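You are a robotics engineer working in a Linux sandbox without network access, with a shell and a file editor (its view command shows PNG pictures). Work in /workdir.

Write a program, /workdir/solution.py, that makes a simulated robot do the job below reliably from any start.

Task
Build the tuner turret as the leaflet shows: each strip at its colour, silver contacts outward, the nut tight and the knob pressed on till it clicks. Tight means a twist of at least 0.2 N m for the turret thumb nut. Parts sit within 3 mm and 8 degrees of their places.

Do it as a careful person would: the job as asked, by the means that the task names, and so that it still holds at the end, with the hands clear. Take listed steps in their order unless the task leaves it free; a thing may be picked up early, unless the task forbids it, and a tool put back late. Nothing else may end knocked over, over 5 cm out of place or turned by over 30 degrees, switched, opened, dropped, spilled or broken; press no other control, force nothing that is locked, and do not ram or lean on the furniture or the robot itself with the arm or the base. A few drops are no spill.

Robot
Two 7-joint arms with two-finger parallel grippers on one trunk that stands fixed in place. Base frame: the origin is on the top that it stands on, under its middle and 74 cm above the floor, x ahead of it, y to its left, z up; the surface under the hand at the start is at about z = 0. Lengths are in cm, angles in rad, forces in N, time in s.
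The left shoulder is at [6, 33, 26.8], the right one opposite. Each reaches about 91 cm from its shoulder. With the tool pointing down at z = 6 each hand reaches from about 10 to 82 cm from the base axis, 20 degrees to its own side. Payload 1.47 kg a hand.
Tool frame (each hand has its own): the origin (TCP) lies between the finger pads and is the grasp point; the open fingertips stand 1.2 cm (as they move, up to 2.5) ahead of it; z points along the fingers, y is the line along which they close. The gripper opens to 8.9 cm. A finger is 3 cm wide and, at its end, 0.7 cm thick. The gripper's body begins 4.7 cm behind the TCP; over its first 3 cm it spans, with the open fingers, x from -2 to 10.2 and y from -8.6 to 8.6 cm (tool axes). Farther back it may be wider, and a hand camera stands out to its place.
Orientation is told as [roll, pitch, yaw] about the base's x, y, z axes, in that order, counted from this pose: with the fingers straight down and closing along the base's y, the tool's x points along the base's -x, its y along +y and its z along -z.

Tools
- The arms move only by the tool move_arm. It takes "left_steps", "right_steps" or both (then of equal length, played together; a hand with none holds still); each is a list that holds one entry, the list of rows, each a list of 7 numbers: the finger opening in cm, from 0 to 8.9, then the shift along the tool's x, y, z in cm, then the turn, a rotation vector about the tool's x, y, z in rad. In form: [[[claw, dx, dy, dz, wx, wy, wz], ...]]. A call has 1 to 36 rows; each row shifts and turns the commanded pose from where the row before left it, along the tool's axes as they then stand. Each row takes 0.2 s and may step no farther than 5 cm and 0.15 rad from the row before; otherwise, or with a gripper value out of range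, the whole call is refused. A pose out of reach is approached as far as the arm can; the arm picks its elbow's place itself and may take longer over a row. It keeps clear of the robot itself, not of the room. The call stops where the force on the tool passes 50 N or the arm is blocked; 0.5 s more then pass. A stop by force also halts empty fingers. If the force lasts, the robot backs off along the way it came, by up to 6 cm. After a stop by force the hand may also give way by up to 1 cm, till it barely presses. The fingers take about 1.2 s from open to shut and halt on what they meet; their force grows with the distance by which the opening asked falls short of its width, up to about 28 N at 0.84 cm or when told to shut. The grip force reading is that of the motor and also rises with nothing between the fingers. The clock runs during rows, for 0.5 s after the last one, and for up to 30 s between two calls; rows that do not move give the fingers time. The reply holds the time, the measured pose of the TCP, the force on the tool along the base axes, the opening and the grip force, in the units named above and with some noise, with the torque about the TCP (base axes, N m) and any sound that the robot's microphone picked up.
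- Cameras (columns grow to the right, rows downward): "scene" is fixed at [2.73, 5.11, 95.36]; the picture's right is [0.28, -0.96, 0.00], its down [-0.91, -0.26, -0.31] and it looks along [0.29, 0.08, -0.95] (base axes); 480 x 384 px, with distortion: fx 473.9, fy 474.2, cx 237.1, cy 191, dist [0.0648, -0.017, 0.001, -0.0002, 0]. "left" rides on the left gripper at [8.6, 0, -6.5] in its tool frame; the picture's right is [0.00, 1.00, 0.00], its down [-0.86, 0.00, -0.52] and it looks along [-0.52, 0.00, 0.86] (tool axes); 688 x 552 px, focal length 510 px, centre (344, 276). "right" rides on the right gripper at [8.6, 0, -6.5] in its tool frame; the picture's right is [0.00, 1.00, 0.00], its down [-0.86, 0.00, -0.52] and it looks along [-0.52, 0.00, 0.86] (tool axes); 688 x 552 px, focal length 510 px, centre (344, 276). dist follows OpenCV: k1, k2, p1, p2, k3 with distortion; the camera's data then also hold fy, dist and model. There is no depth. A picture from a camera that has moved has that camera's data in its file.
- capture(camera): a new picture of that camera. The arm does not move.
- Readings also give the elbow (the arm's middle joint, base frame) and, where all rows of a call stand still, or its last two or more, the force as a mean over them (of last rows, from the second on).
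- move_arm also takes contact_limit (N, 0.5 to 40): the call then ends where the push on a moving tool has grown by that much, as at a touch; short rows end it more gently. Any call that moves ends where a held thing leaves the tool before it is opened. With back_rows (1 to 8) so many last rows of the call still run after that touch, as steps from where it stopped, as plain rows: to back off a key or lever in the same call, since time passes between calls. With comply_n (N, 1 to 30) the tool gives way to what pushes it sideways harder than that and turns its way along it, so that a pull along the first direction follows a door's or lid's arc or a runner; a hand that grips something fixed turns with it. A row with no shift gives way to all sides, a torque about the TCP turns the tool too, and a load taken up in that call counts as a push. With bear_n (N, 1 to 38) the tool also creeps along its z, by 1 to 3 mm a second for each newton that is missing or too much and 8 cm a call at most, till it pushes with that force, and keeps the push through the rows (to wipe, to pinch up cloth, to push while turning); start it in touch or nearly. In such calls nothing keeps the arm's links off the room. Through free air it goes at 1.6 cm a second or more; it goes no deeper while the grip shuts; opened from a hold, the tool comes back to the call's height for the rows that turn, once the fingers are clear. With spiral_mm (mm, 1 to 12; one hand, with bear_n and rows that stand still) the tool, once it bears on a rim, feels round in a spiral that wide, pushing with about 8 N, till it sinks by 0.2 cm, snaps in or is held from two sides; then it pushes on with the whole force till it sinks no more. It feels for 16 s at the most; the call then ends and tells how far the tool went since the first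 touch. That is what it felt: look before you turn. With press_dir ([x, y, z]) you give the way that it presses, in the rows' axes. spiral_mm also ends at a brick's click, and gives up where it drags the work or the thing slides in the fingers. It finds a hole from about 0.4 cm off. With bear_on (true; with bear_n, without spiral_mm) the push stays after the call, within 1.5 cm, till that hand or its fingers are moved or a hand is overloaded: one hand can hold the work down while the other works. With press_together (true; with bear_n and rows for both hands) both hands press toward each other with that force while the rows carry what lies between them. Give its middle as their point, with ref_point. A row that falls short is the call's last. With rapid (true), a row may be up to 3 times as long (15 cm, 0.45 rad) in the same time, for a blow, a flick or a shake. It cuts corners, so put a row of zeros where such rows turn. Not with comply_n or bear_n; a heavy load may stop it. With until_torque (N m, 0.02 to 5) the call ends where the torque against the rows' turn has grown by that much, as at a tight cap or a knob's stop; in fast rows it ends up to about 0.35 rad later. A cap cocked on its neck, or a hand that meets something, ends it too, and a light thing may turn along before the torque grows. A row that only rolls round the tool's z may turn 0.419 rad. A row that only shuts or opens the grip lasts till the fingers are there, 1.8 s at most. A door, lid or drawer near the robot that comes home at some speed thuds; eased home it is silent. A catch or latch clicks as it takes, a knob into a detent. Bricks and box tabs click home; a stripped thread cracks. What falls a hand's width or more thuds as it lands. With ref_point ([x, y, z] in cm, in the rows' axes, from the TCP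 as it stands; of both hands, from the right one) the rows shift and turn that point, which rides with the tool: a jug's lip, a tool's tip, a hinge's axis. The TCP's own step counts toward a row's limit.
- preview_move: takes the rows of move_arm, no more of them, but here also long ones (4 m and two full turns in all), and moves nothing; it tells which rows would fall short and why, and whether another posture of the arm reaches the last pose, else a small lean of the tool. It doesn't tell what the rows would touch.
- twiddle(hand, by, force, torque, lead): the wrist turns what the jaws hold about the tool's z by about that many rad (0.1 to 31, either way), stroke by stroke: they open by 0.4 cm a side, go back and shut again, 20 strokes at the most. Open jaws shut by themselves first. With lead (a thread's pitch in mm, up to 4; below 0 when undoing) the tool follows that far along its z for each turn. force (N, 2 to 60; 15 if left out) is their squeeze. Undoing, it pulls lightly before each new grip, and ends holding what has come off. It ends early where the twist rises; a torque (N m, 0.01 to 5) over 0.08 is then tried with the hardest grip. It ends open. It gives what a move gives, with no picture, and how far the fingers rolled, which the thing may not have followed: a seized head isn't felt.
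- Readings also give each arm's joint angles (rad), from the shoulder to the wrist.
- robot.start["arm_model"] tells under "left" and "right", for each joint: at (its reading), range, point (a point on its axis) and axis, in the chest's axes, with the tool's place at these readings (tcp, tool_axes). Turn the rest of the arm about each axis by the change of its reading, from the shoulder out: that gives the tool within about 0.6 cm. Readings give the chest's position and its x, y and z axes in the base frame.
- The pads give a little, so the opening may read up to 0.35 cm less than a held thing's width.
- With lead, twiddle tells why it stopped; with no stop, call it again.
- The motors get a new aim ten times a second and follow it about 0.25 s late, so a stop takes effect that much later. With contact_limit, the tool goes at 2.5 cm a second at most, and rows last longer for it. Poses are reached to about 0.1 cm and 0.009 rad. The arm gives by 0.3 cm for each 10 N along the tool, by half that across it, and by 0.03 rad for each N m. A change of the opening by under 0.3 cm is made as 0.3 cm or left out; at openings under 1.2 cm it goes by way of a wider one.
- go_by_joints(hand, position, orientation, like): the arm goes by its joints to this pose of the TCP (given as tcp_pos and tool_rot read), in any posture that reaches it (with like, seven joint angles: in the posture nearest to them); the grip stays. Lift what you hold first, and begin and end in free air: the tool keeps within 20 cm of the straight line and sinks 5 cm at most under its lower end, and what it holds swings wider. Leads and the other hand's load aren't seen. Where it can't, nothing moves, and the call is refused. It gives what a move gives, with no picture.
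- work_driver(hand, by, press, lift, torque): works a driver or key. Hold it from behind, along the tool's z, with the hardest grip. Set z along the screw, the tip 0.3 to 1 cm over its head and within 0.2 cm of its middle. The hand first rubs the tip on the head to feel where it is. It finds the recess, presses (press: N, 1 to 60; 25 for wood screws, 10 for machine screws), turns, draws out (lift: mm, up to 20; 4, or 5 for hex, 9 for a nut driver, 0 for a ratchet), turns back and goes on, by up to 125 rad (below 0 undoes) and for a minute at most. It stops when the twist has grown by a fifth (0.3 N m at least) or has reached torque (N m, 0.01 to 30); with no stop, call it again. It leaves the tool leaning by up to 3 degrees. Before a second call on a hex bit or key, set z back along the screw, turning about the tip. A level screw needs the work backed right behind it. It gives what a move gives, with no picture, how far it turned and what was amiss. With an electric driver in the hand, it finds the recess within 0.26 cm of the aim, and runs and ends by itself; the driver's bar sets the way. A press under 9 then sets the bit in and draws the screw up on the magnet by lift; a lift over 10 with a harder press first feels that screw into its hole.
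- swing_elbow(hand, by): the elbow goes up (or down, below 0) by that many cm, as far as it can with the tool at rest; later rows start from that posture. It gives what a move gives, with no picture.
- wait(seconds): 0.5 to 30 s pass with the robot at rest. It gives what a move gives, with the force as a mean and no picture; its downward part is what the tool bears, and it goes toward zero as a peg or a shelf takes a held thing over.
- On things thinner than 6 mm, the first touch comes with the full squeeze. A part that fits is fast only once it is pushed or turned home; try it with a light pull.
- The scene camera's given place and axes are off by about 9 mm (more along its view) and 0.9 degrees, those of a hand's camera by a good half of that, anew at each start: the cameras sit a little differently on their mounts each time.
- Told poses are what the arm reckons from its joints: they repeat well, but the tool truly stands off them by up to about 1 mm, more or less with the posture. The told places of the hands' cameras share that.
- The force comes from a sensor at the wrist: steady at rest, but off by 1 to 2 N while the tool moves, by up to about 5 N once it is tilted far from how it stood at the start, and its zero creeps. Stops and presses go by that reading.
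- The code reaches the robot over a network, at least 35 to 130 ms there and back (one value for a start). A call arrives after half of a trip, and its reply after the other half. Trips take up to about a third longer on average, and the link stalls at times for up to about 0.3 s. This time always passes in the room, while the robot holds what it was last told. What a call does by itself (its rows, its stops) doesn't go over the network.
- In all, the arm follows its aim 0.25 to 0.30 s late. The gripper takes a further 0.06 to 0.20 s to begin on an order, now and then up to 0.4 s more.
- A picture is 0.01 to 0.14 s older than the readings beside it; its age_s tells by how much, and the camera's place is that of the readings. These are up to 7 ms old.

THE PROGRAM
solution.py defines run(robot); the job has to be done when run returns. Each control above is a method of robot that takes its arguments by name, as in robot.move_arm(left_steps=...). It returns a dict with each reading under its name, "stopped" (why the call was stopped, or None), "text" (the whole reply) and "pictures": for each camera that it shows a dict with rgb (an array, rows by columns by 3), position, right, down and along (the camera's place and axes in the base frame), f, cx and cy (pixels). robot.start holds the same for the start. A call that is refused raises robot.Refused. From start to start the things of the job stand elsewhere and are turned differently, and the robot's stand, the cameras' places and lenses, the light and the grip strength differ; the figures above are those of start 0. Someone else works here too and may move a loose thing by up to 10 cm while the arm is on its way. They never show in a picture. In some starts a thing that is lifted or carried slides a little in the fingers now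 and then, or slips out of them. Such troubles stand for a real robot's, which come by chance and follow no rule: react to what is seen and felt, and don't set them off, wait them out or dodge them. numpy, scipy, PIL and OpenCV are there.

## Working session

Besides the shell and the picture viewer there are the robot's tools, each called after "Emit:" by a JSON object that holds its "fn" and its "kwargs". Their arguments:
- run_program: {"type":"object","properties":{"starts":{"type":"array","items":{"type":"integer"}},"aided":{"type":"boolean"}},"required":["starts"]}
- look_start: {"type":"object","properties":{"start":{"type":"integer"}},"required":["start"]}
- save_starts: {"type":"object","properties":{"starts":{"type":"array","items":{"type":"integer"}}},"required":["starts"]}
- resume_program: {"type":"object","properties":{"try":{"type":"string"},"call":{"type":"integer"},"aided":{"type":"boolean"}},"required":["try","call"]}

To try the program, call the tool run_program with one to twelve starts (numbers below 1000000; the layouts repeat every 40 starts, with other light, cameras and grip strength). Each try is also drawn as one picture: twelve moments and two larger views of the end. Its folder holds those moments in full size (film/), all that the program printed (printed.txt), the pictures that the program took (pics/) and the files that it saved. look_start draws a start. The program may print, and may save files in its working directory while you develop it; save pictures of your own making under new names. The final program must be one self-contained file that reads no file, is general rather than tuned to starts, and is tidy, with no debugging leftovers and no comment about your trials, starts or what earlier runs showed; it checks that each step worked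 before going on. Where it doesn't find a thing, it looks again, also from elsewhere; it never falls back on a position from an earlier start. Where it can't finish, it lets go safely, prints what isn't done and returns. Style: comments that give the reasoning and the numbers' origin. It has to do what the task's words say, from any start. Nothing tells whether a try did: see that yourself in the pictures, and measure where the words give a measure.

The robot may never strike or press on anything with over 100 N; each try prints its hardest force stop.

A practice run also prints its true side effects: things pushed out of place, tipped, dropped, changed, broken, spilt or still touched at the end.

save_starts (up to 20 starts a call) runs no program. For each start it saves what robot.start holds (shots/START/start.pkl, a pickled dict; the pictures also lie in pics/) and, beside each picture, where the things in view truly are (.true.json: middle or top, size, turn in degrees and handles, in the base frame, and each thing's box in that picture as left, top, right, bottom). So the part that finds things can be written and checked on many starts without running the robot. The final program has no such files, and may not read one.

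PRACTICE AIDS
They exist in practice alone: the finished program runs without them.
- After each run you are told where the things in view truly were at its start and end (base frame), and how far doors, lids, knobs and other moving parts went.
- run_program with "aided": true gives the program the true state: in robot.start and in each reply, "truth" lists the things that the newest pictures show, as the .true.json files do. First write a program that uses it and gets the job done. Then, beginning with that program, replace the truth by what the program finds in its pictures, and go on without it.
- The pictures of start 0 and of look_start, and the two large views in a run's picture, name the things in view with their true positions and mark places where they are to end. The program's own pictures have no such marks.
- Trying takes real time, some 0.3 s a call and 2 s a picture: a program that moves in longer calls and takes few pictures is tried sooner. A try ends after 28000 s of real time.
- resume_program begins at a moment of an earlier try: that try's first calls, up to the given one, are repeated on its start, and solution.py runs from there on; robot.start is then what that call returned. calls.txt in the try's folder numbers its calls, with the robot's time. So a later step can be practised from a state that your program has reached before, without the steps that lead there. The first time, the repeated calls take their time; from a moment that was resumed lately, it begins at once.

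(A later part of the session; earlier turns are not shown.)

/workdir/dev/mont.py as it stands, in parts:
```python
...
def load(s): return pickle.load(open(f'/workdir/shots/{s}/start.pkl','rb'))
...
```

View /workdir/viz/scenes_0.png

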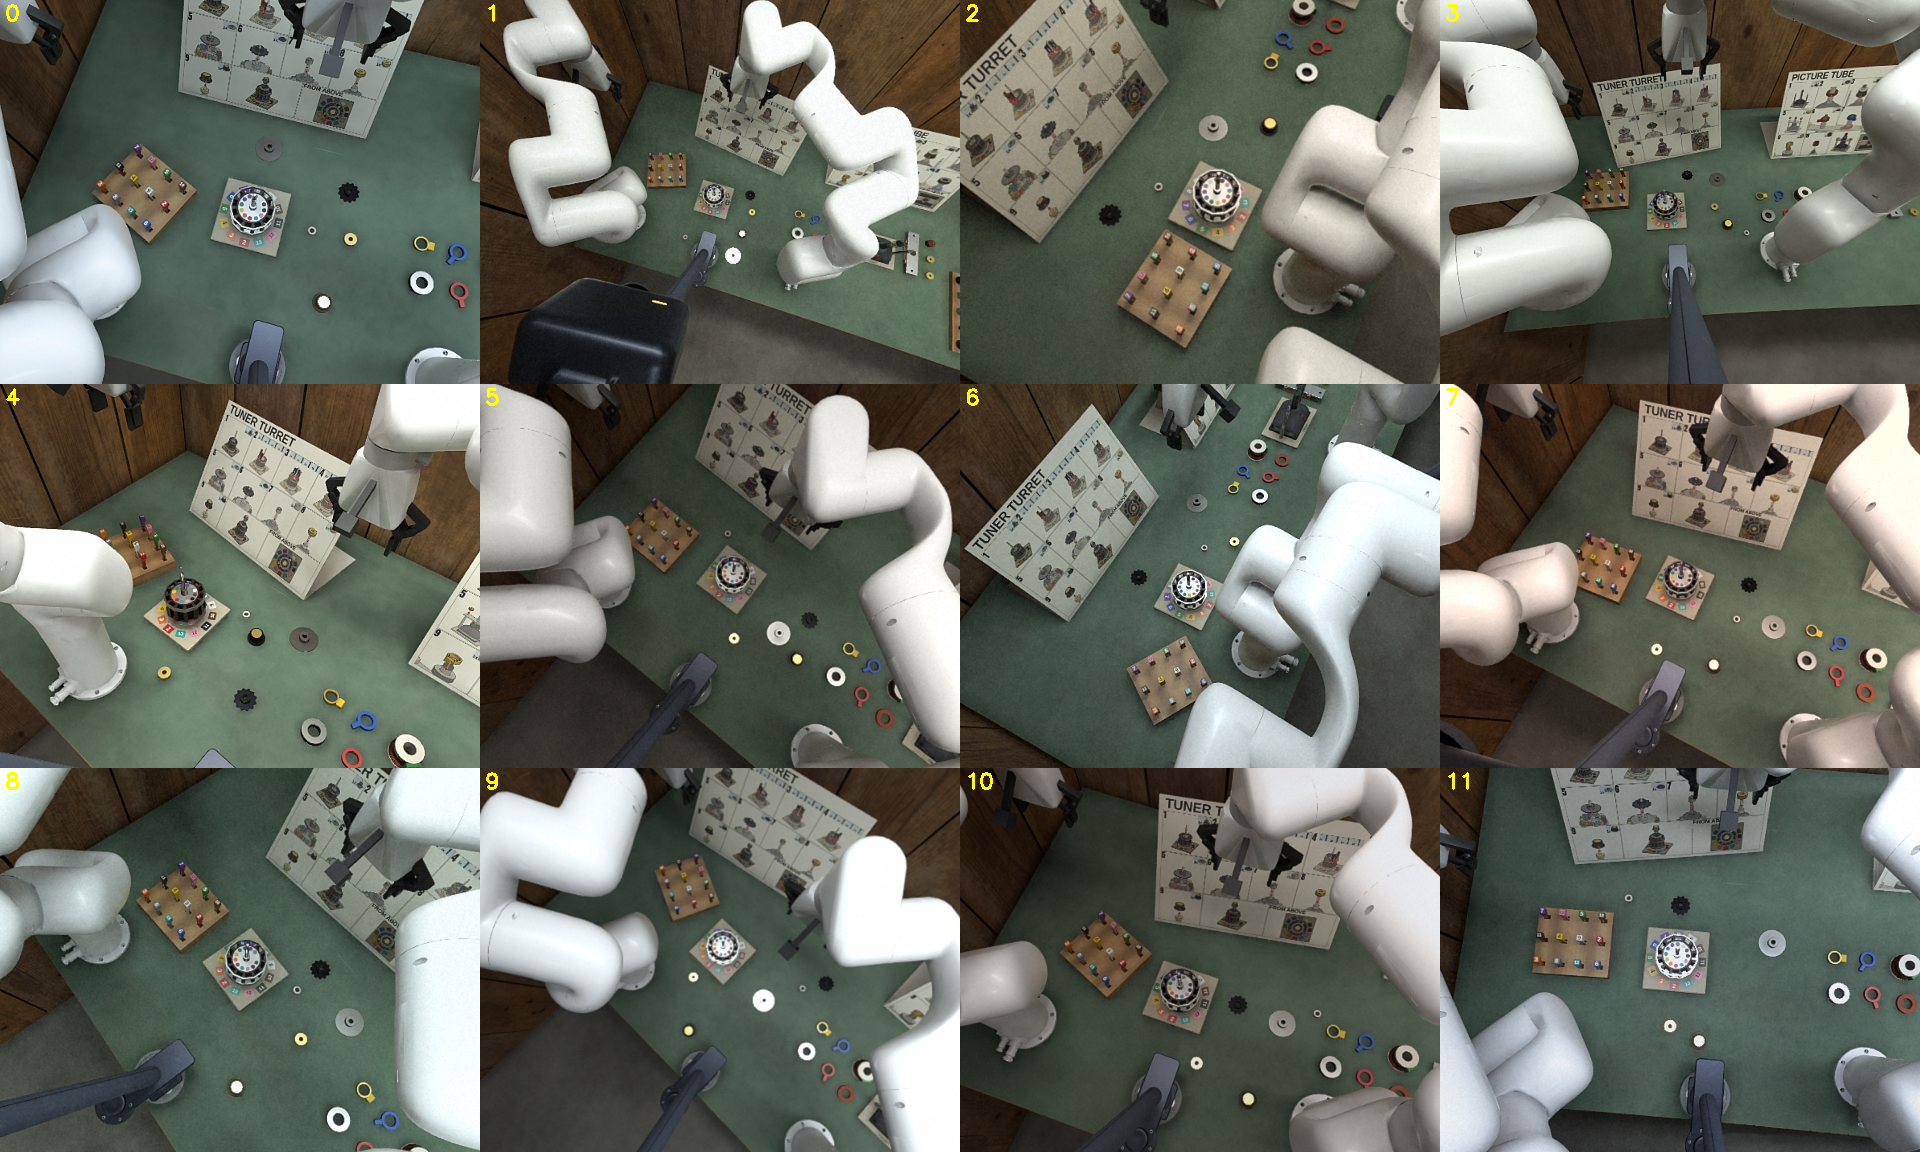

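View /workdir/viz/scenes_12.png

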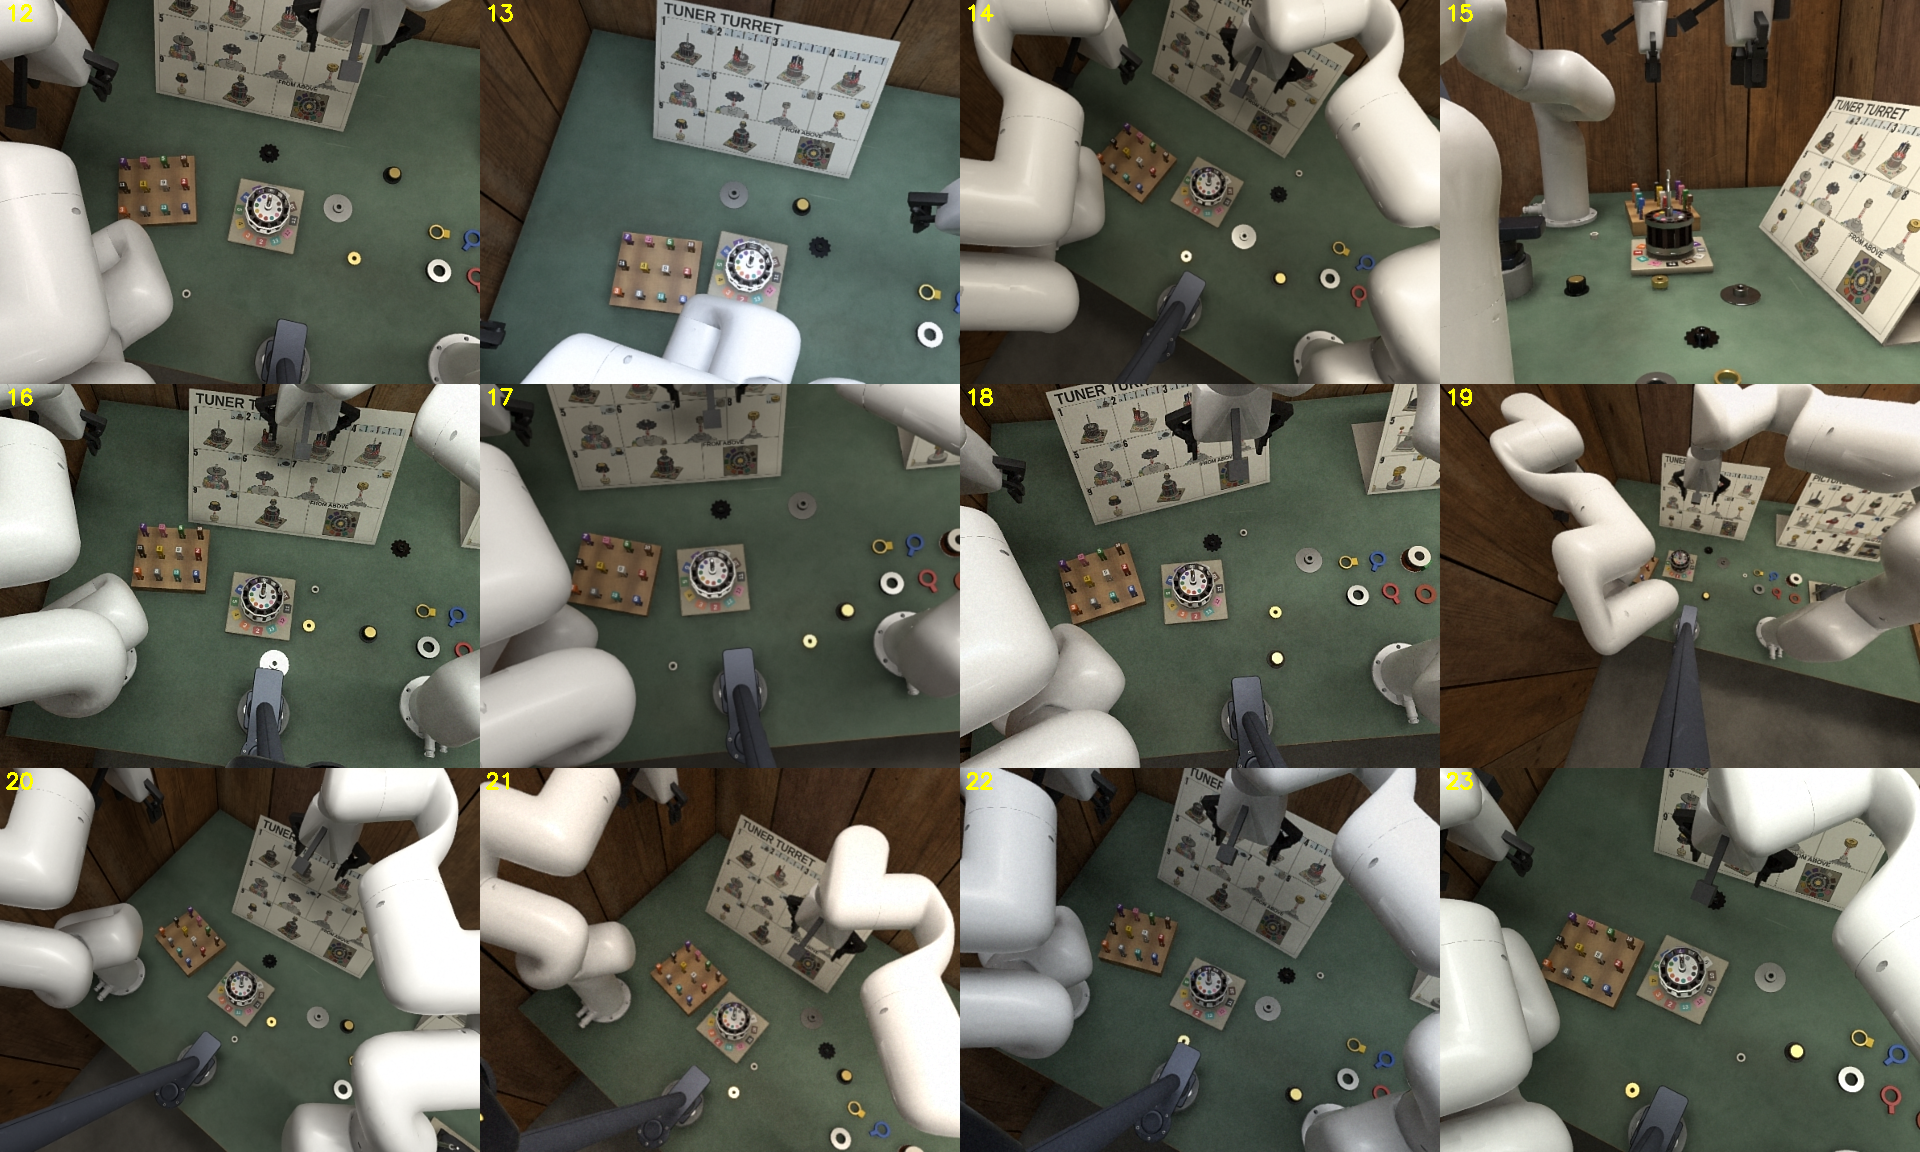

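View /workdir/viz/scenes_24.png

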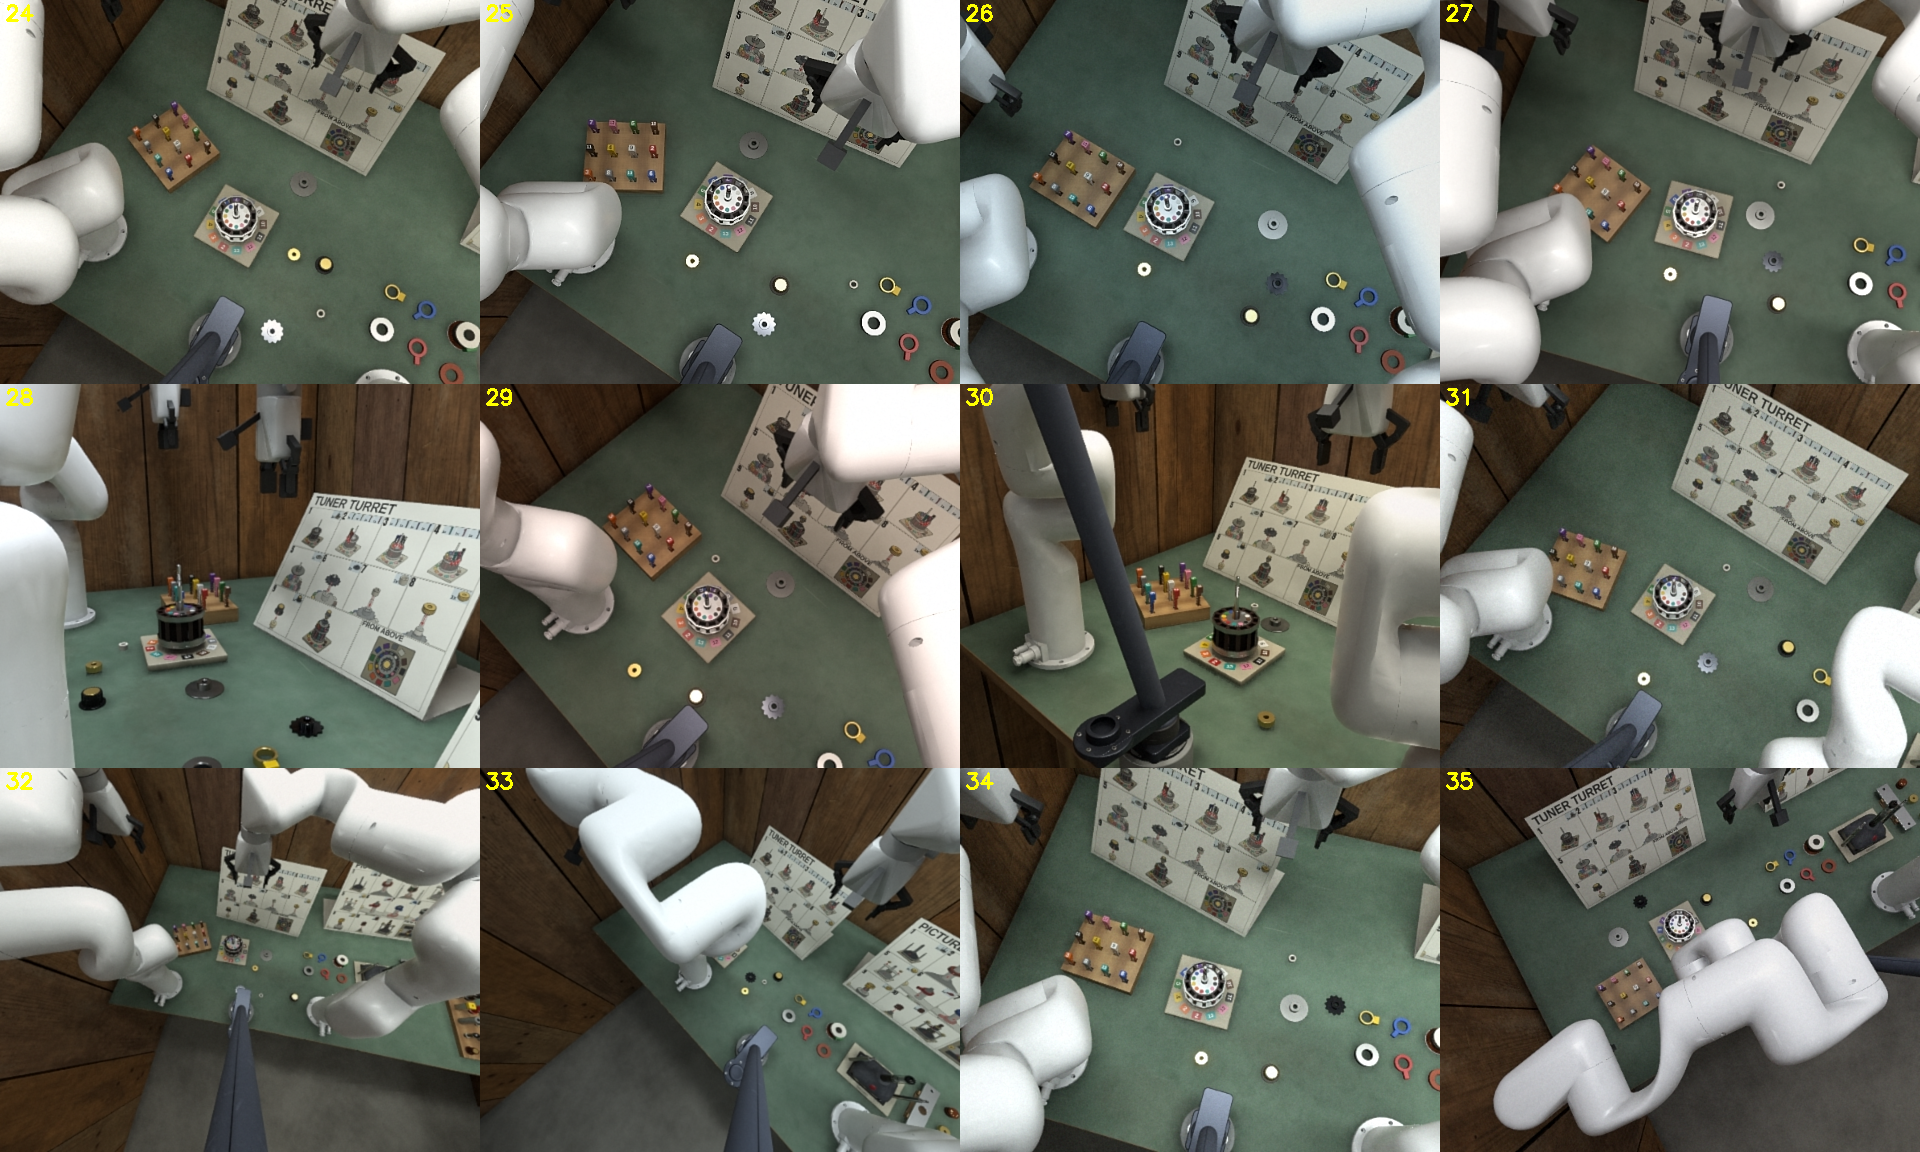

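```bash
cd /workdir; python3 - <<'E'
import json
for s in [19,39,4,38]:
    T={}
    for c in ['scene','left','right']:
        for t in json.load(open(f'/workdir/shots/{s}/pics/000_{c}.true.json'))['things']: T[t['name']]=t
    print(s)
    for n,t in T.items():
        if s==19 or 'strip' not in n: print('  ',t)
E
```

```text
19
   {'name': 'red channel strip', 'centre': [21.0, 20.9, 3.9], 'size': [1.2, 1.2, 6.8], 'yaw': -100.0, 'tilt': 0, 'foot_top_z': [0.5, 7.3]}
   {'name': 'yellow channel strip', 'centre': [22.5, 28.8, 3.9], 'size': [1.2, 1.2, 6.8], 'yaw': -100.0, 'tilt': 0, 'foot_top_z': [0.5, 7.3]}
   {'name': 'green channel strip', 'centre': [26.7, 23.9, 3.9], 'size': [1.2, 1.2, 6.8], 'yaw': -100.0, 'tilt': 0, 'foot_top_z': [0.5, 7.3]}
   {'name': 'blue channel strip', 'centre': [16.1, 21.8, 3.9], 'size': [1.2, 1.2, 6.8], 'yaw': -100.0, 'tilt': 0, 'foot_top_z': [0.5, 7.3]}
   {'name': 'purple channel strip', 'centre': [28.1, 31.8, 3.9], 'size': [1.2, 1.2, 6.8], 'yaw': -100.0, 'tilt': 0, 'foot_top_z': [0.5, 7.3]}
   {'name': 'white channel strip', 'centre': [21.8, 24.8, 3.9], 'size': [1.2, 1.2, 6.8], 'yaw': -100.0, 'tilt': 0, 'foot_top_z': [0.5, 7.3]}
   {'name': 'brown channel strip', 'centre': [26.0, 20.0, 3.9], 'size': [1.2, 1.2, 6.8], 'yaw': -100.0, 'tilt': 0, 'foot_top_z': [0.5, 7.3]}
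   {'name': 'black channel strip', 'centre': [23.2, 32.7, 3.9], 'size': [1.2, 1.2, 6.8], 'yaw': -100.0, 'tilt': 0, 'foot_top_z': [0.5, 7.3]}
   {'name': 'pink channel strip', 'centre': [27.4, 27.9, 3.9], 'size': [1.2, 1.2, 6.8], 'yaw': -100.0, 'tilt': 0, 'foot_top_z': [0.5, 7.3]}
   {'name': 'retaining plate', 'centre': [32.9, -11.0, 0.7], 'size': [6.0, 6.0, 1.4], 'yaw': 109.0, 'tilt': 0, 'foot_top_z': [0.0, 1.4], 'box': [50, 0, 149, 60]}
   {'name': 'detent star', 'centre': [38.1, -3.5, 0.6], 'size': [4.3, 4.3, 1.2], 'yaw': 89.0, 'tilt': 0, 'foot_top_z': [0.0, 1.2], 'box': [197, 58, 263, 126]}
   {'name': 'channel knob', 'centre': [15.2, -5.6, 1.0], 'size': [3.8, 3.8, 2.0], 'yaw': 0.0, 'tilt': 0, 'foot_top_z': [0.0, 2.0]}
   {'name': 'turret leaflet', 'centre': [56.5, 1.7, 13.3], 'size': [42.0, 19.3, 26.5], 'yaw': -91.0, 'tilt': 0, 'foot_top_z': [0.0, 26.5], 'box': [0, 211, 634, 552]}
   {'name': 'turret drum', 'centre': [27.0, 8.0, 8.1], 'size': [13.6, 13.6, 16.2], 'yaw': -90.0, 'tilt': 0, 'foot_top_z': [0.0, 16.2], 'box': [293, 0, 515, 24]}
   {'name': 'strip block', 'centre': [21.9, 26.8, 1.5], 'size': [15.6, 14.0, 3.0], 'yaw': -100.0, 'tilt': 0, 'foot_top_z': [0.0, 3.0]}
   {'name': 'ion trap', 'centre': [30.7, -26.5, 0.5], 'size': [2.9, 4.0, 1.0], 'yaw': 0.0, 'tilt': 0, 'foot_top_z': [0.0, 1.0]}
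39
   {'name': 'retaining plate', 'centre': [34.8, 5.7, 0.7], 'size': [6.0, 6.0, 1.4], 'yaw': 124.0, 'tilt': 0, 'foot_top_z': [0.0, 1.4]}
   {'name': 'channel knob', 'centre': [11.8, -16.6, 1.0], 'size': [3.8, 3.8, 2.0], 'yaw': 128.0, 'tilt': 0, 'foot_top_z': [0.0, 2.0]}
   {'name': 'turret leaflet', 'centre': [51.5, -2.3, 13.3], 'size': [42.0, 19.3, 26.5], 'yaw': -86.0, 'tilt': 0, 'foot_top_z': [0.0, 26.5], 'box': [0, 12, 688, 520]}
   {'name': 'turret drum', 'centre': [22.0, 8.0, 8.1], 'size': [13.6, 13.6, 16.2], 'yaw': -90.0, 'tilt': 0, 'foot_top_z': [0.0, 16.2]}
4
   {'name': 'retaining plate', 'centre': [38.3, 5.0, 0.7], 'size': [6.0, 6.0, 1.4], 'yaw': -66.0, 'tilt': 0, 'foot_top_z': [0.0, 1.4], 'box': [344, 0, 442, 35]}
   {'name': 'detent star', 'centre': [20.1, 6.2, 0.6], 'size': [4.3, 4.3, 1.2], 'yaw': -161.0, 'tilt': 0, 'foot_top_z': [0.0, 1.2]}
   {'name': 'nylon collar', 'centre': [35.2, 18.0, 0.5], 'size': [1.6, 1.6, 1.0], 'yaw': -26.0, 'tilt': 0, 'foot_top_z': [0.0, 1.0]}
   {'name': 'turret thumb nut', 'centre': [13.9, 21.4, 0.7], 'size': [2.6, 2.6, 1.4], 'yaw': 120.0, 'tilt': 0, 'foot_top_z': [0.0, 1.4]}
   {'name': 'channel knob', 'centre': [32.1, 12.9, 1.0], 'size': [3.8, 3.8, 2.0], 'yaw': 172.0, 'tilt': 0, 'foot_top_z': [0.0, 2.0]}
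   {'name': 'ion trap', 'centre': [30.7, -6.5, 0.5], 'size': [2.9, 4.0, 1.0], 'yaw': 0.0, 'tilt': 0, 'foot_top_z': [0.0, 1.0]}
38
   {'name': 'retaining plate', 'centre': [28.2, 5.8, 0.7], 'size': [6.0, 6.0, 1.4], 'yaw': 59.0, 'tilt': 0, 'foot_top_z': [0.0, 1.4]}
   {'name': 'detent star', 'centre': [36.5, 28.2, 0.6], 'size': [4.3, 4.3, 1.2], 'yaw': 92.0, 'tilt': 0, 'foot_top_z': [0.0, 1.2]}
   {'name': 'nylon collar', 'centre': [31.7, 15.2, 0.5], 'size': [1.6, 1.6, 1.0], 'yaw': 142.0, 'tilt': 0, 'foot_top_z': [0.0, 1.0], 'box': [528, 0, 560, 23]}
   {'name': 'turret leaflet', 'centre': [54.3, 14.8, 13.3], 'size': [42.0, 19.3, 26.5], 'yaw': -101.0, 'tilt': 0, 'foot_top_z': [0.0, 26.5], 'box': [130, 157, 688, 552]}
```

```bash
cd /workdir; cat > solution.py <<'E'
import os, sys, pickle
import numpy as np, cv2
from scipy.spatial.transform import Rotation as Rot
D=np.diag([-1.,1,-1])
def Rof(rpy): return Rot.from_euler('xyz',rpy).as_matrix()@D
class Bot:
    def __init__(s,r):
        s.r=r; s.last=r.start; s.n=0
    def pose(s,h): return np.array(s.last[h+'_tcp_pos']),Rof(s.last[h+'_tool_rot'])
    def move(s,h,p,R=None,claw=8.9,**k):
        p0,R0=s.pose(h)
        if R is None: R=R0
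        p=np.array(p,float)
        w=Rot.from_matrix(R0.T@R).as_rotvec()
        n=int(max(1,np.ceil(np.linalg.norm(p-p0)/4.5),np.ceil(np.linalg.norm(w)/0.14)))
        rows=[];Rc=R0
        for i in range(n):
            rows.append([claw,*(Rc.T@(p-p0)/n),*(w/n)]); Rc=Rc@Rot.from_rotvec(w/n).as_matrix()
        s.last=s.r.move_arm(**{h+'_steps':[[list(map(float,x)) for x in rows]]},**k)
        print(s.last['text']); print('pics',list(s.last.get('pictures',{})))
    def cap(s,h):
        o=s.r.capture(camera=h); print(o['text'], o.keys()); return o
def run(robot):
    print(os.getcwd(), __file__ if '__file__' in globals() else None, [a for a in dir(robot) if not a.startswith('_')])
    print(robot.start.get('truth'))
    b=Bot(robot)
    b.move('right',[40,-25,35]); b.cap('scene')
    b.move('left',[30,30,25]); b.cap('left')
    b.move('left',[27,30,13]); b.cap('left')
    b.move('left',[27,30,25]);
    b.move('left',[30,10,25]); b.cap('left')
    b.move('left',[27,10,19]); b.cap('left')
    b.move('left',[32,10,24],Rof([0,-0.5,0])); b.cap('left')
    b.move('left',[36,6,30],Rof([0,-0.5,0])); b.cap('left')
    b.move('left',[30,10,25],Rof([0,0.5,0])); b.cap('left')
E
```

```text
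(no output)
```

Emit:
{"fn": "run_program", "kwargs": {"starts": [0], "aided": true}}

```text
start 0: the program ran to its end; ended at 13 s after 17 calls; force stops 0; side effects: none; picture: runs/004_start0/film.png
truly, at the start (base frame, cm): red channel strip middle [23.5, 24.4, 3.9], turned -115.0 degrees; orange channel strip middle [24.0, 37.4, 3.9], turned -115.0 degrees; yellow channel strip middle [26.8, 31.7, 3.9], turned -115.0 degrees; green channel strip middle [29.7, 26.0, 3.9], turned -115.0 degrees; blue channel strip middle [18.9, 26.5, 3.9], turned -115.0 degrees; purple channel strip middle [33.1, 33.2, 3.9], turned -115.0 degrees; grey channel strip middle [22.3, 33.8, 3.9], turned -115.0 degrees; white channel strip middle [25.1, 28.1, 3.9], turned -115.0 degrees; brown channel strip middle [28.0, 22.3, 3.9], turned -115.0 degrees; black channel strip middle [28.5, 35.3, 3.9], turned -115.0 degrees; pink channel strip middle [31.4, 29.6, 3.9], turned -115.0 degrees; teal channel strip middle [20.6, 30.2, 3.9], turned -115.0 degrees; retaining plate middle [42.8, 8.1, 0.7], turned 145.0 degrees; detent star middle [37.6, -10.2, 0.6], turned 19.0 degrees; nylon collar middle [27.4, -4.5, 0.5], turned -37.0 degrees; turret thumb nut middle [27.7, -12.3, 0.7], turned 65.0 degrees
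truly, at the end (base frame, cm): red channel strip middle [23.5, 24.4, 3.9], turned -115.0 degrees; orange channel strip middle [24.0, 37.4, 3.9], turned -115.0 degrees; yellow channel strip middle [26.8, 31.7, 3.9], turned -115.0 degrees; green channel strip middle [29.7, 26.0, 3.9], turned -115.0 degrees; blue channel strip middle [18.9, 26.5, 3.9], turned -115.0 degrees; purple channel strip middle [33.1, 33.2, 3.9], turned -115.0 degrees; grey channel strip middle [22.3, 33.8, 3.9], turned -115.0 degrees; white channel strip middle [25.1, 28.1, 3.9], turned -115.0 degrees; brown channel strip middle [28.0, 22.3, 3.9], turned -115.0 degrees; black channel strip middle [28.5, 35.3, 3.9], turned -115.0 degrees; pink channel strip middle [31.4, 29.6, 3.9], turned -115.0 degrees; teal channel strip middle [20.6, 30.2, 3.9], turned -115.0 degrees; retaining plate middle [42.8, 8.1, 0.7], turned 145.0 degrees; detent star middle [37.6, -10.2, 0.6], turned 19.0 degrees; nylon collar middle [27.4, -4.5, 0.5], turned -37.0 degrees; turret thumb nut middle [27.7, -12.3, 0.7], turned 65.0 degrees
66, 0.96, 1.688, 3.058]
left_elbow: [-13.4, 13.0, 37.3]
left hand out of reach, approached as far as the arm can: row 1 (row 1: the arm would meet the robot's body; short by 1.2 cm and 0.122 rad)
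right_tcp_pos: [39.95, -24.94, 34.96]
right_tool_rot: [0.0, 0.0, 0.0]
right_ft_force: [0.2, 0.0, 0.2]
right_torque: [-0.01, 0.02, 0.0]
right_opening: 8.88
right_grasp_force: 0.0
right_joint angles: [0.38, -0.438, -0.113, 2.112, -0.049, 1.464, -2.859]
right_elbow: [-0.91, -36.41, 55.51]
left joints allow a turn about the tool's z of: [6.283, 0.0]
chest position: [-0.01, -0.02, 26.81]
chest axes: [[1.0, 0.0, 0.0], [0.0, 1.0, 0.0], [0.0, 0.0, 1.0]]
pics []
taken dict_keys(['stopped', 'text', 'taken', 'truth', 'pictures'])
time_s: 11.2
left_tcp_pos: [28.07, 10.0, 21.02]
left_tool_rot: [0.0, 0.0, -0.002]
left_ft_force: [-0.2, 0.1, 0.0]
left_torque: [-0.02, -0.02, 0.0]
left_opening: 8.88
left_grasp_force: 0.1
left_joint angles: [-0.641, -1.304, 1.004, 2.466, 0.96, 1.688, 3.058]
left_elbow: [-13.4, 13.0, 37.3]
left hand out of reach, approached as far as the arm can: row 1 (row 1: the arm would meet the robot's body; short by 3.2 cm and 0.122 rad)
right_tcp_pos: [39.95, -24.94, 34.96]
right_tool_rot: [0.0, 0.0, 0.0]
right_ft_force: [0.3, 0.4, 0.0]
right_torque: [-0.05, 0.04, -0.01]
right_opening: 8.88
right_grasp_force: 0.2
right_joint angles: [0.38, -0.438, -0.113, 2.112, -0.049, 1.464, -2.859]
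right_elbow: [-0.91, -36.41, 55.51]
left joints allow a turn about the tool's z of: [6.283, 0.0]
chest position: [-0.01, -0.02, 26.81]
chest axes: [[1.0, 0.0, 0.0], [0.0, 1.0, 0.0], [0.0, 0.0, 1.0]]
pics []
taken dict_keys(['stopped', 'text', 'taken', 'truth', 'pictures'])
time_s: 12.7
left_tcp_pos: [29.99, 10.02, 25.05]
left_tool_rot: [0.004, 0.497, -0.002]
left_ft_force: [0.5, 0.2, 0.5]
left_torque: [-0.04, 0.03, 0.02]
left_opening: 8.88
left_grasp_force: 0.1
left_joint angles: [-1.182, -1.08, 1.178, 2.018, 0.848, 2.159, 2.911]
left_elbow: [1.1, 8.09, 42.4]
right_tcp_pos: [39.96, -24.94, 34.96]
right_tool_rot: [0.0, -0.002, 0.0]
right_ft_force: [0.1, 0.1, 0.1]
right_torque: [-0.02, 0.01, 0.0]
right_opening: 8.88
right_grasp_force: 0.1
right_joint angles: [0.38, -0.438, -0.113, 2.112, -0.049, 1.464, -2.859]
right_elbow: [-1.0, -36.41, 55.49]
left joints allow a turn about the tool's z of: [6.283, -0.524]
chest position: [-0.01, -0.02, 26.81]
chest axes: [[1.0, 0.0, 0.0], [0.0, 1.0, 0.0], [0.0, 0.0, 1.0]]
pics []
taken dict_keys(['stopped', 'text', 'taken', 'truth', 'pictures'])
```

```bash
cd /workdir; ls -R runs/004_start0; cat runs/004_start0/calls.txt | cut -c1-200; head -c 4500 runs/004_start0/printed.txt
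```

```text
runs/004_start0:
calls.txt
film
film.png
pics
printed.txt
solution.py

runs/004_start0/film:
00_0s.png
01_0s.png
02_2s.png
03_2s.png
04_2s.png
05_2s.png
06_8s.png
07_8s.png
08_8s.png
09_8s.png
10_13s.png
11_13s.png

runs/004_start0/pics:
000_left.json
000_left.png
000_right.json
000_right.png
000_scene.json
000_scene.png
002_scene.json
002_scene.png
004_left.json
004_left.png
006_left.json
006_left.png
010_left.json
010_left.png
012_left.json
012_left.png
014_left.json
014_left.png
016_left.json
016_left.png
018_left.json
018_left.png
1 2.2 s move_arm
2 2.3 s capture
3 4.0 s move_arm
4 4.1 s capture
5 5.3 s move_arm
6 5.3 s capture
7 6.5 s move_arm
8 8.2 s move_arm
9 8.3 s capture
10 9.5 s move_arm
11 9.6 s capture
12 10.4 s move_arm
13 10.4 s capture
14 11.2 s move_arm
15 11.3 s capture
16 12.7 s move_arm
17 12.7 s capture
/workdir/runs/004_start0 solution.py ['Refused', 'start']
[{'name': 'red channel strip', 'centre': [23.5, 24.4, 3.9], 'size': [1.2, 1.2, 6.8], 'yaw': -115.0, 'tilt': 0, 'foot_top_z': [0.5, 7.3]}, {'name': 'orange channel strip', 'centre': [24.0, 37.4, 3.9], 'size': [1.2, 1.2, 6.8], 'yaw': -115.0, 'tilt': 0, 'foot_top_z': [0.5, 7.3]}, {'name': 'yellow channel strip', 'centre': [26.8, 31.7, 3.9], 'size': [1.2, 1.2, 6.8], 'yaw': -115.0, 'tilt': 0, 'foot_top_z': [0.5, 7.3]}, {'name': 'green channel strip', 'centre': [29.7, 26.0, 3.9], 'size': [1.2, 1.2, 6.8], 'yaw': -115.0, 'tilt': 0, 'foot_top_z': [0.5, 7.3]}, {'name': 'blue channel strip', 'centre': [18.9, 26.5, 3.9], 'size': [1.2, 1.2, 6.8], 'yaw': -115.0, 'tilt': 0, 'foot_top_z': [0.5, 7.3]}, {'name': 'purple channel strip', 'centre': [33.1, 33.2, 3.9], 'size': [1.2, 1.2, 6.8], 'yaw': -115.0, 'tilt': 0, 'foot_top_z': [0.5, 7.3]}, {'name': 'grey channel strip', 'centre': [22.3, 33.8, 3.9],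 'size': [1.2, 1.2, 6.8], 'yaw': -115.0, 'tilt': 0, 'foot_top_z': [0.5, 7.3]}, {'name': 'white channel strip', 'centre': [25.1, 28.1, 3.9], 'size': [1.2, 1.2, 6.8], 'yaw': -115.0, 'tilt': 0, 'foot_top_z': [0.5, 7.3]}, {'name': 'brown channel strip', 'centre': [28.0, 22.3, 3.9], 'size': [1.2, 1.2, 6.8], 'yaw': -115.0, 'tilt': 0, 'foot_top_z': [0.5, 7.3]}, {'name': 'black channel strip', 'centre': [28.5, 35.3, 3.9], 'size': [1.2, 1.2, 6.8], 'yaw': -115.0, 'tilt': 0, 'foot_top_z': [0.5, 7.3]}, {'name': 'pink channel strip', 'centre': [31.4, 29.6, 3.9], 'size': [1.2, 1.2, 6.8], 'yaw': -115.0, 'tilt': 0, 'foot_top_z': [0.5, 7.3]}, {'name': 'teal channel strip', 'centre': [20.6, 30.2, 3.9], 'size': [1.2, 1.2, 6.8], 'yaw': -115.0, 'tilt': 0, 'foot_top_z': [0.5, 7.3]}, {'name': 'retaining plate', 'centre': [42.8, 8.1, 0.7], 'size': [6.0, 6.0, 1.4], 'yaw': 145.0, 'tilt': 0, 'foot_top_z': [0.0, 1.4]}, {'name': 'detent star', 'centre': [37.6, -10.2, 0.6], 'size': [4.3, 4.3, 1.2], 'yaw': 19.0, 'tilt': 0, 'foot_top_z': [0.0, 1.2]}, {'name': 'nylon collar', 'centre': [27.4, -4.5, 0.5], 'size': [1.6, 1.6, 1.0], 'yaw': -37.0, 'tilt': 0, 'foot_top_z': [0.0, 1.0]}, {'name': 'turret thumb nut', 'centre': [27.7, -12.3, 0.7], 'size': [2.6, 2.6, 1.4], 'yaw': 65.0, 'tilt': 0, 'foot_top_z': [0.0, 1.4]}]
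time_s: 2.2
left_tcp_pos: [33.15, 43.95, 36.98]
left_tool_rot: [0.0, 0.0, -0.002]
left_ft_force: [0.1, -0.3, 0.1]
left_torque: [0.05, 0.01, 0.0]
left_opening: 8.88
left_grasp_force: 0.0
left_joint angles: [-0.785, -0.644, 0.262, 2.176, 0.157, 1.592, 2.569]
left_elbow: [-2.6, 22.51, 53.31]
right_tcp_pos: [39.95, -24.99, 34.89]
right_tool_rot: [0.003, -0.002, 0.0]
right_ft_force: [0.4, 0.2, 0.1]
right_torque: [-0.04, 0.07, -0.01]
right_opening: 8.88
right_grasp_force: 0.0
right_joint angles: [0.38, -0.44, -0.115, 2.115, -0.047, 1.461, -2.861]
right_elbow: [-0.99, -36.39, 55.49]
right joints allow a turn about the tool's z of: [6.283, -1.396]
chest position: [-0.01, -0.02, 26.81]
chest axes: [[1.0, -0.0001, 0.0], [0.0001, 1.0, 0.0], [0.0, 0.0, 1.0]]
pics []
taken dict_keys(['stopped', 'text', 'taken', 'truth', 'pictures'])
time_s: 4.0
left_tcp_pos: [29.96, 30.07, 24.92]
left_tool_rot: [0.002, 0.0, -0.002]
left_ft_force: [0.1, 0.1, 0.0]
left_torque: [-0.02, 0.02, 0.0]
left_opening: 8.88
left_grasp_force: 0.0
left_joint angles: [-0.592, -1.0, 0.51, 2.632, 0.424, 1.457, 2.791]
left_elbow: [-10.98, 18.5, 46.5]
right_tcp_pos: [39.96, -24.94, 34.96]
right_tool_rot: [0.0, 0.0, 0.0]
right_ft_force: [0.0, 0.0, 0.2]
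right_torque: [0.0, 0.0, 0.0]
right_opening: 8.88
right_grasp_force: 0.0
right_joint angles: [0.38, -0.438, -0.113, 2.112, -0.049, 1.464, -2.859]
right_elbow: [-0.91, -36.41, 55.51]
left joints allow a turn about the tool's z of: [6.283, -0.524]
chest position: [-0.01, -0.02, 26.81]
chest axes: [[1.0, 0.0, 0.0], [0.0, 1.0, 0.0], [0.0, 0.0, 1.0]]
pics []
taken dict_keys(['stopped', 'text', 'taken', 'truth', 'pictures'])
time_s: 5.3
left_tcp_pos: [27.07, 29.96, 13.08]
left_tool_rot: [0.002, 0.002, -0.002]
left_ft_force: [0.2, 0.2, 0.1]
left_torque: [-0.03, 0.05, -0.01]
left_opening: 8.88
left_grasp_force: 0.0
left_joint angles: [-0.463, -1.056, 0.665, 2.981, 0.618, 1.185, 2.786]
left_elbow: [-13.58, 19.62, 44.81]
right_tcp_pos: [39.96, -24.93, 34.96]
right_tool_rot: [0.0, 0.0, 0.0]
right_ft_force: [0.1, 0.0, 0.0]
right_torque: [0.01, 0.01, 0.0]
right_opening: 8.88
right_grasp_force: 0.1
right_joint angles: [0.38, -0.438, -0.113, 2.112, -0.049, 1.464, -2.859]
right_elbow: [-0.91, -36.41, 55.51]
left joints allow
```

View /workdir/runs/004_start0/film.png

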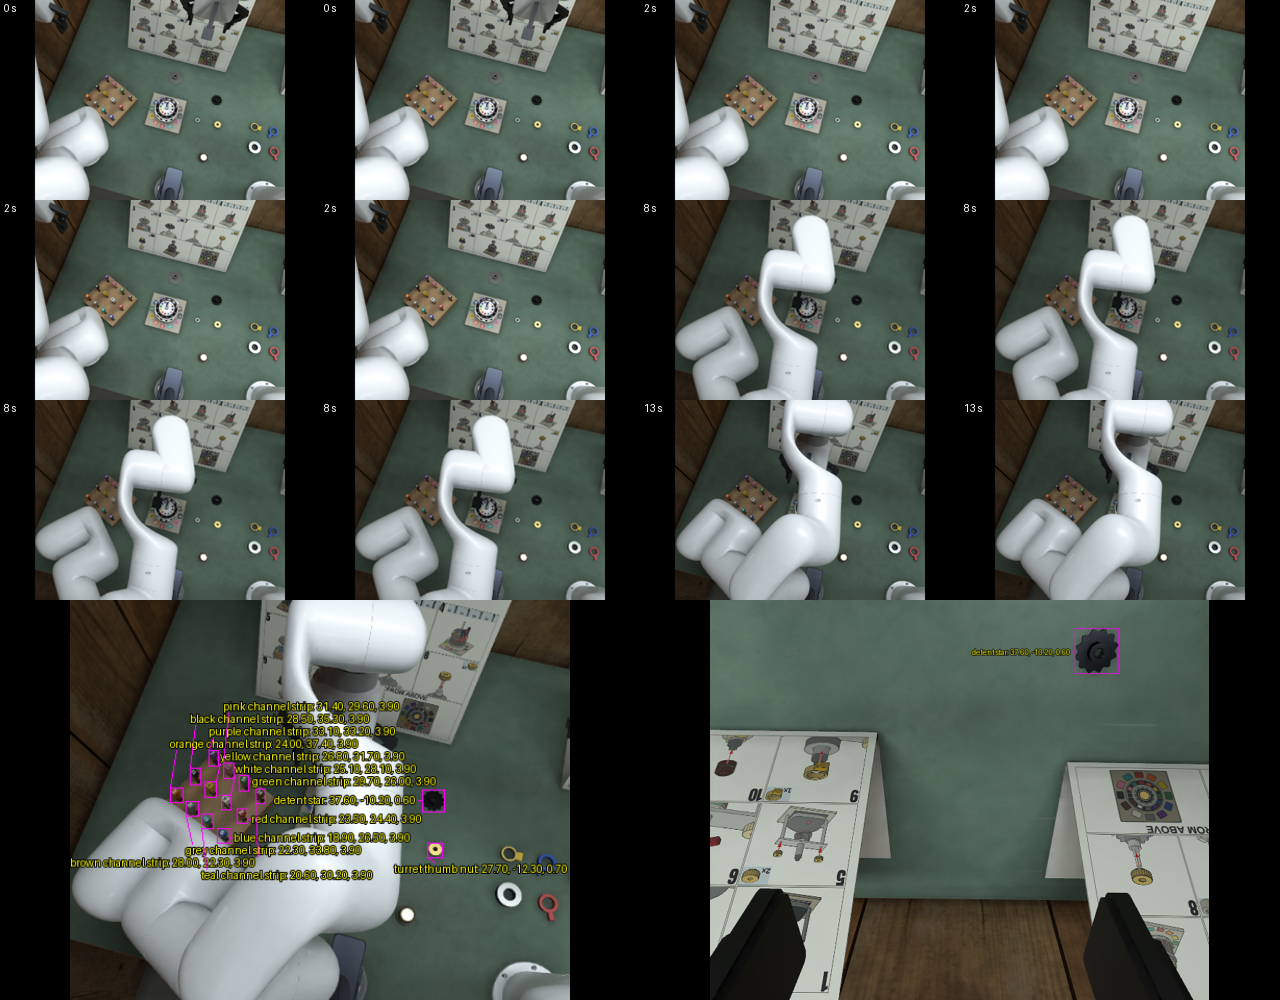

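```bash
cd /workdir; cat > dev/tile.py <<'E'
import sys, cv2, numpy as np
out=sys.argv[1]; cols=int(sys.argv[2]); sc=float(sys.argv[3])
ims=[]
for f in sys.argv[4:]:
    im=cv2.imread(f); im=cv2.resize(im,None,fx=sc,fy=sc,interpolation=cv2.INTER_CUBIC if sc>1 else cv2.INTER_AREA)
    cv2.putText(im,f.split('/')[-1][:-4],(5,16),0,0.5,(0,255,255),1); ims.append(im)
H=max(i.shape[0] for i in ims); W=max(i.shape[1] for i in ims)
ims=[cv2.copyMakeBorder(i,0,H-i.shape[0],0,W-i.shape[1],0) for i in ims]
while len(ims)%cols: ims.append(ims[0]*0)
cv2.imwrite(out,np.vstack([np.hstack(ims[i:i+cols]) for i in range(0,len(ims),cols)]))
E
P=runs/004_start0/pics; python3 dev/tile.py viz/a.png 2 1.2 $P/004_left.png $P/006_left.png $P/010_left.png $P/018_left.png
python3 - <<'E'
import cv2
im=cv2.imread('/workdir/shots/39/pics/000_right.png'); cv2.imwrite('/workdir/viz/b.png',cv2.resize(im[::-1,::-1],None,fx=2.4,fy=2.4,interpolation=cv2.INTER_CUBIC))
E
```

```text
(no output)
```

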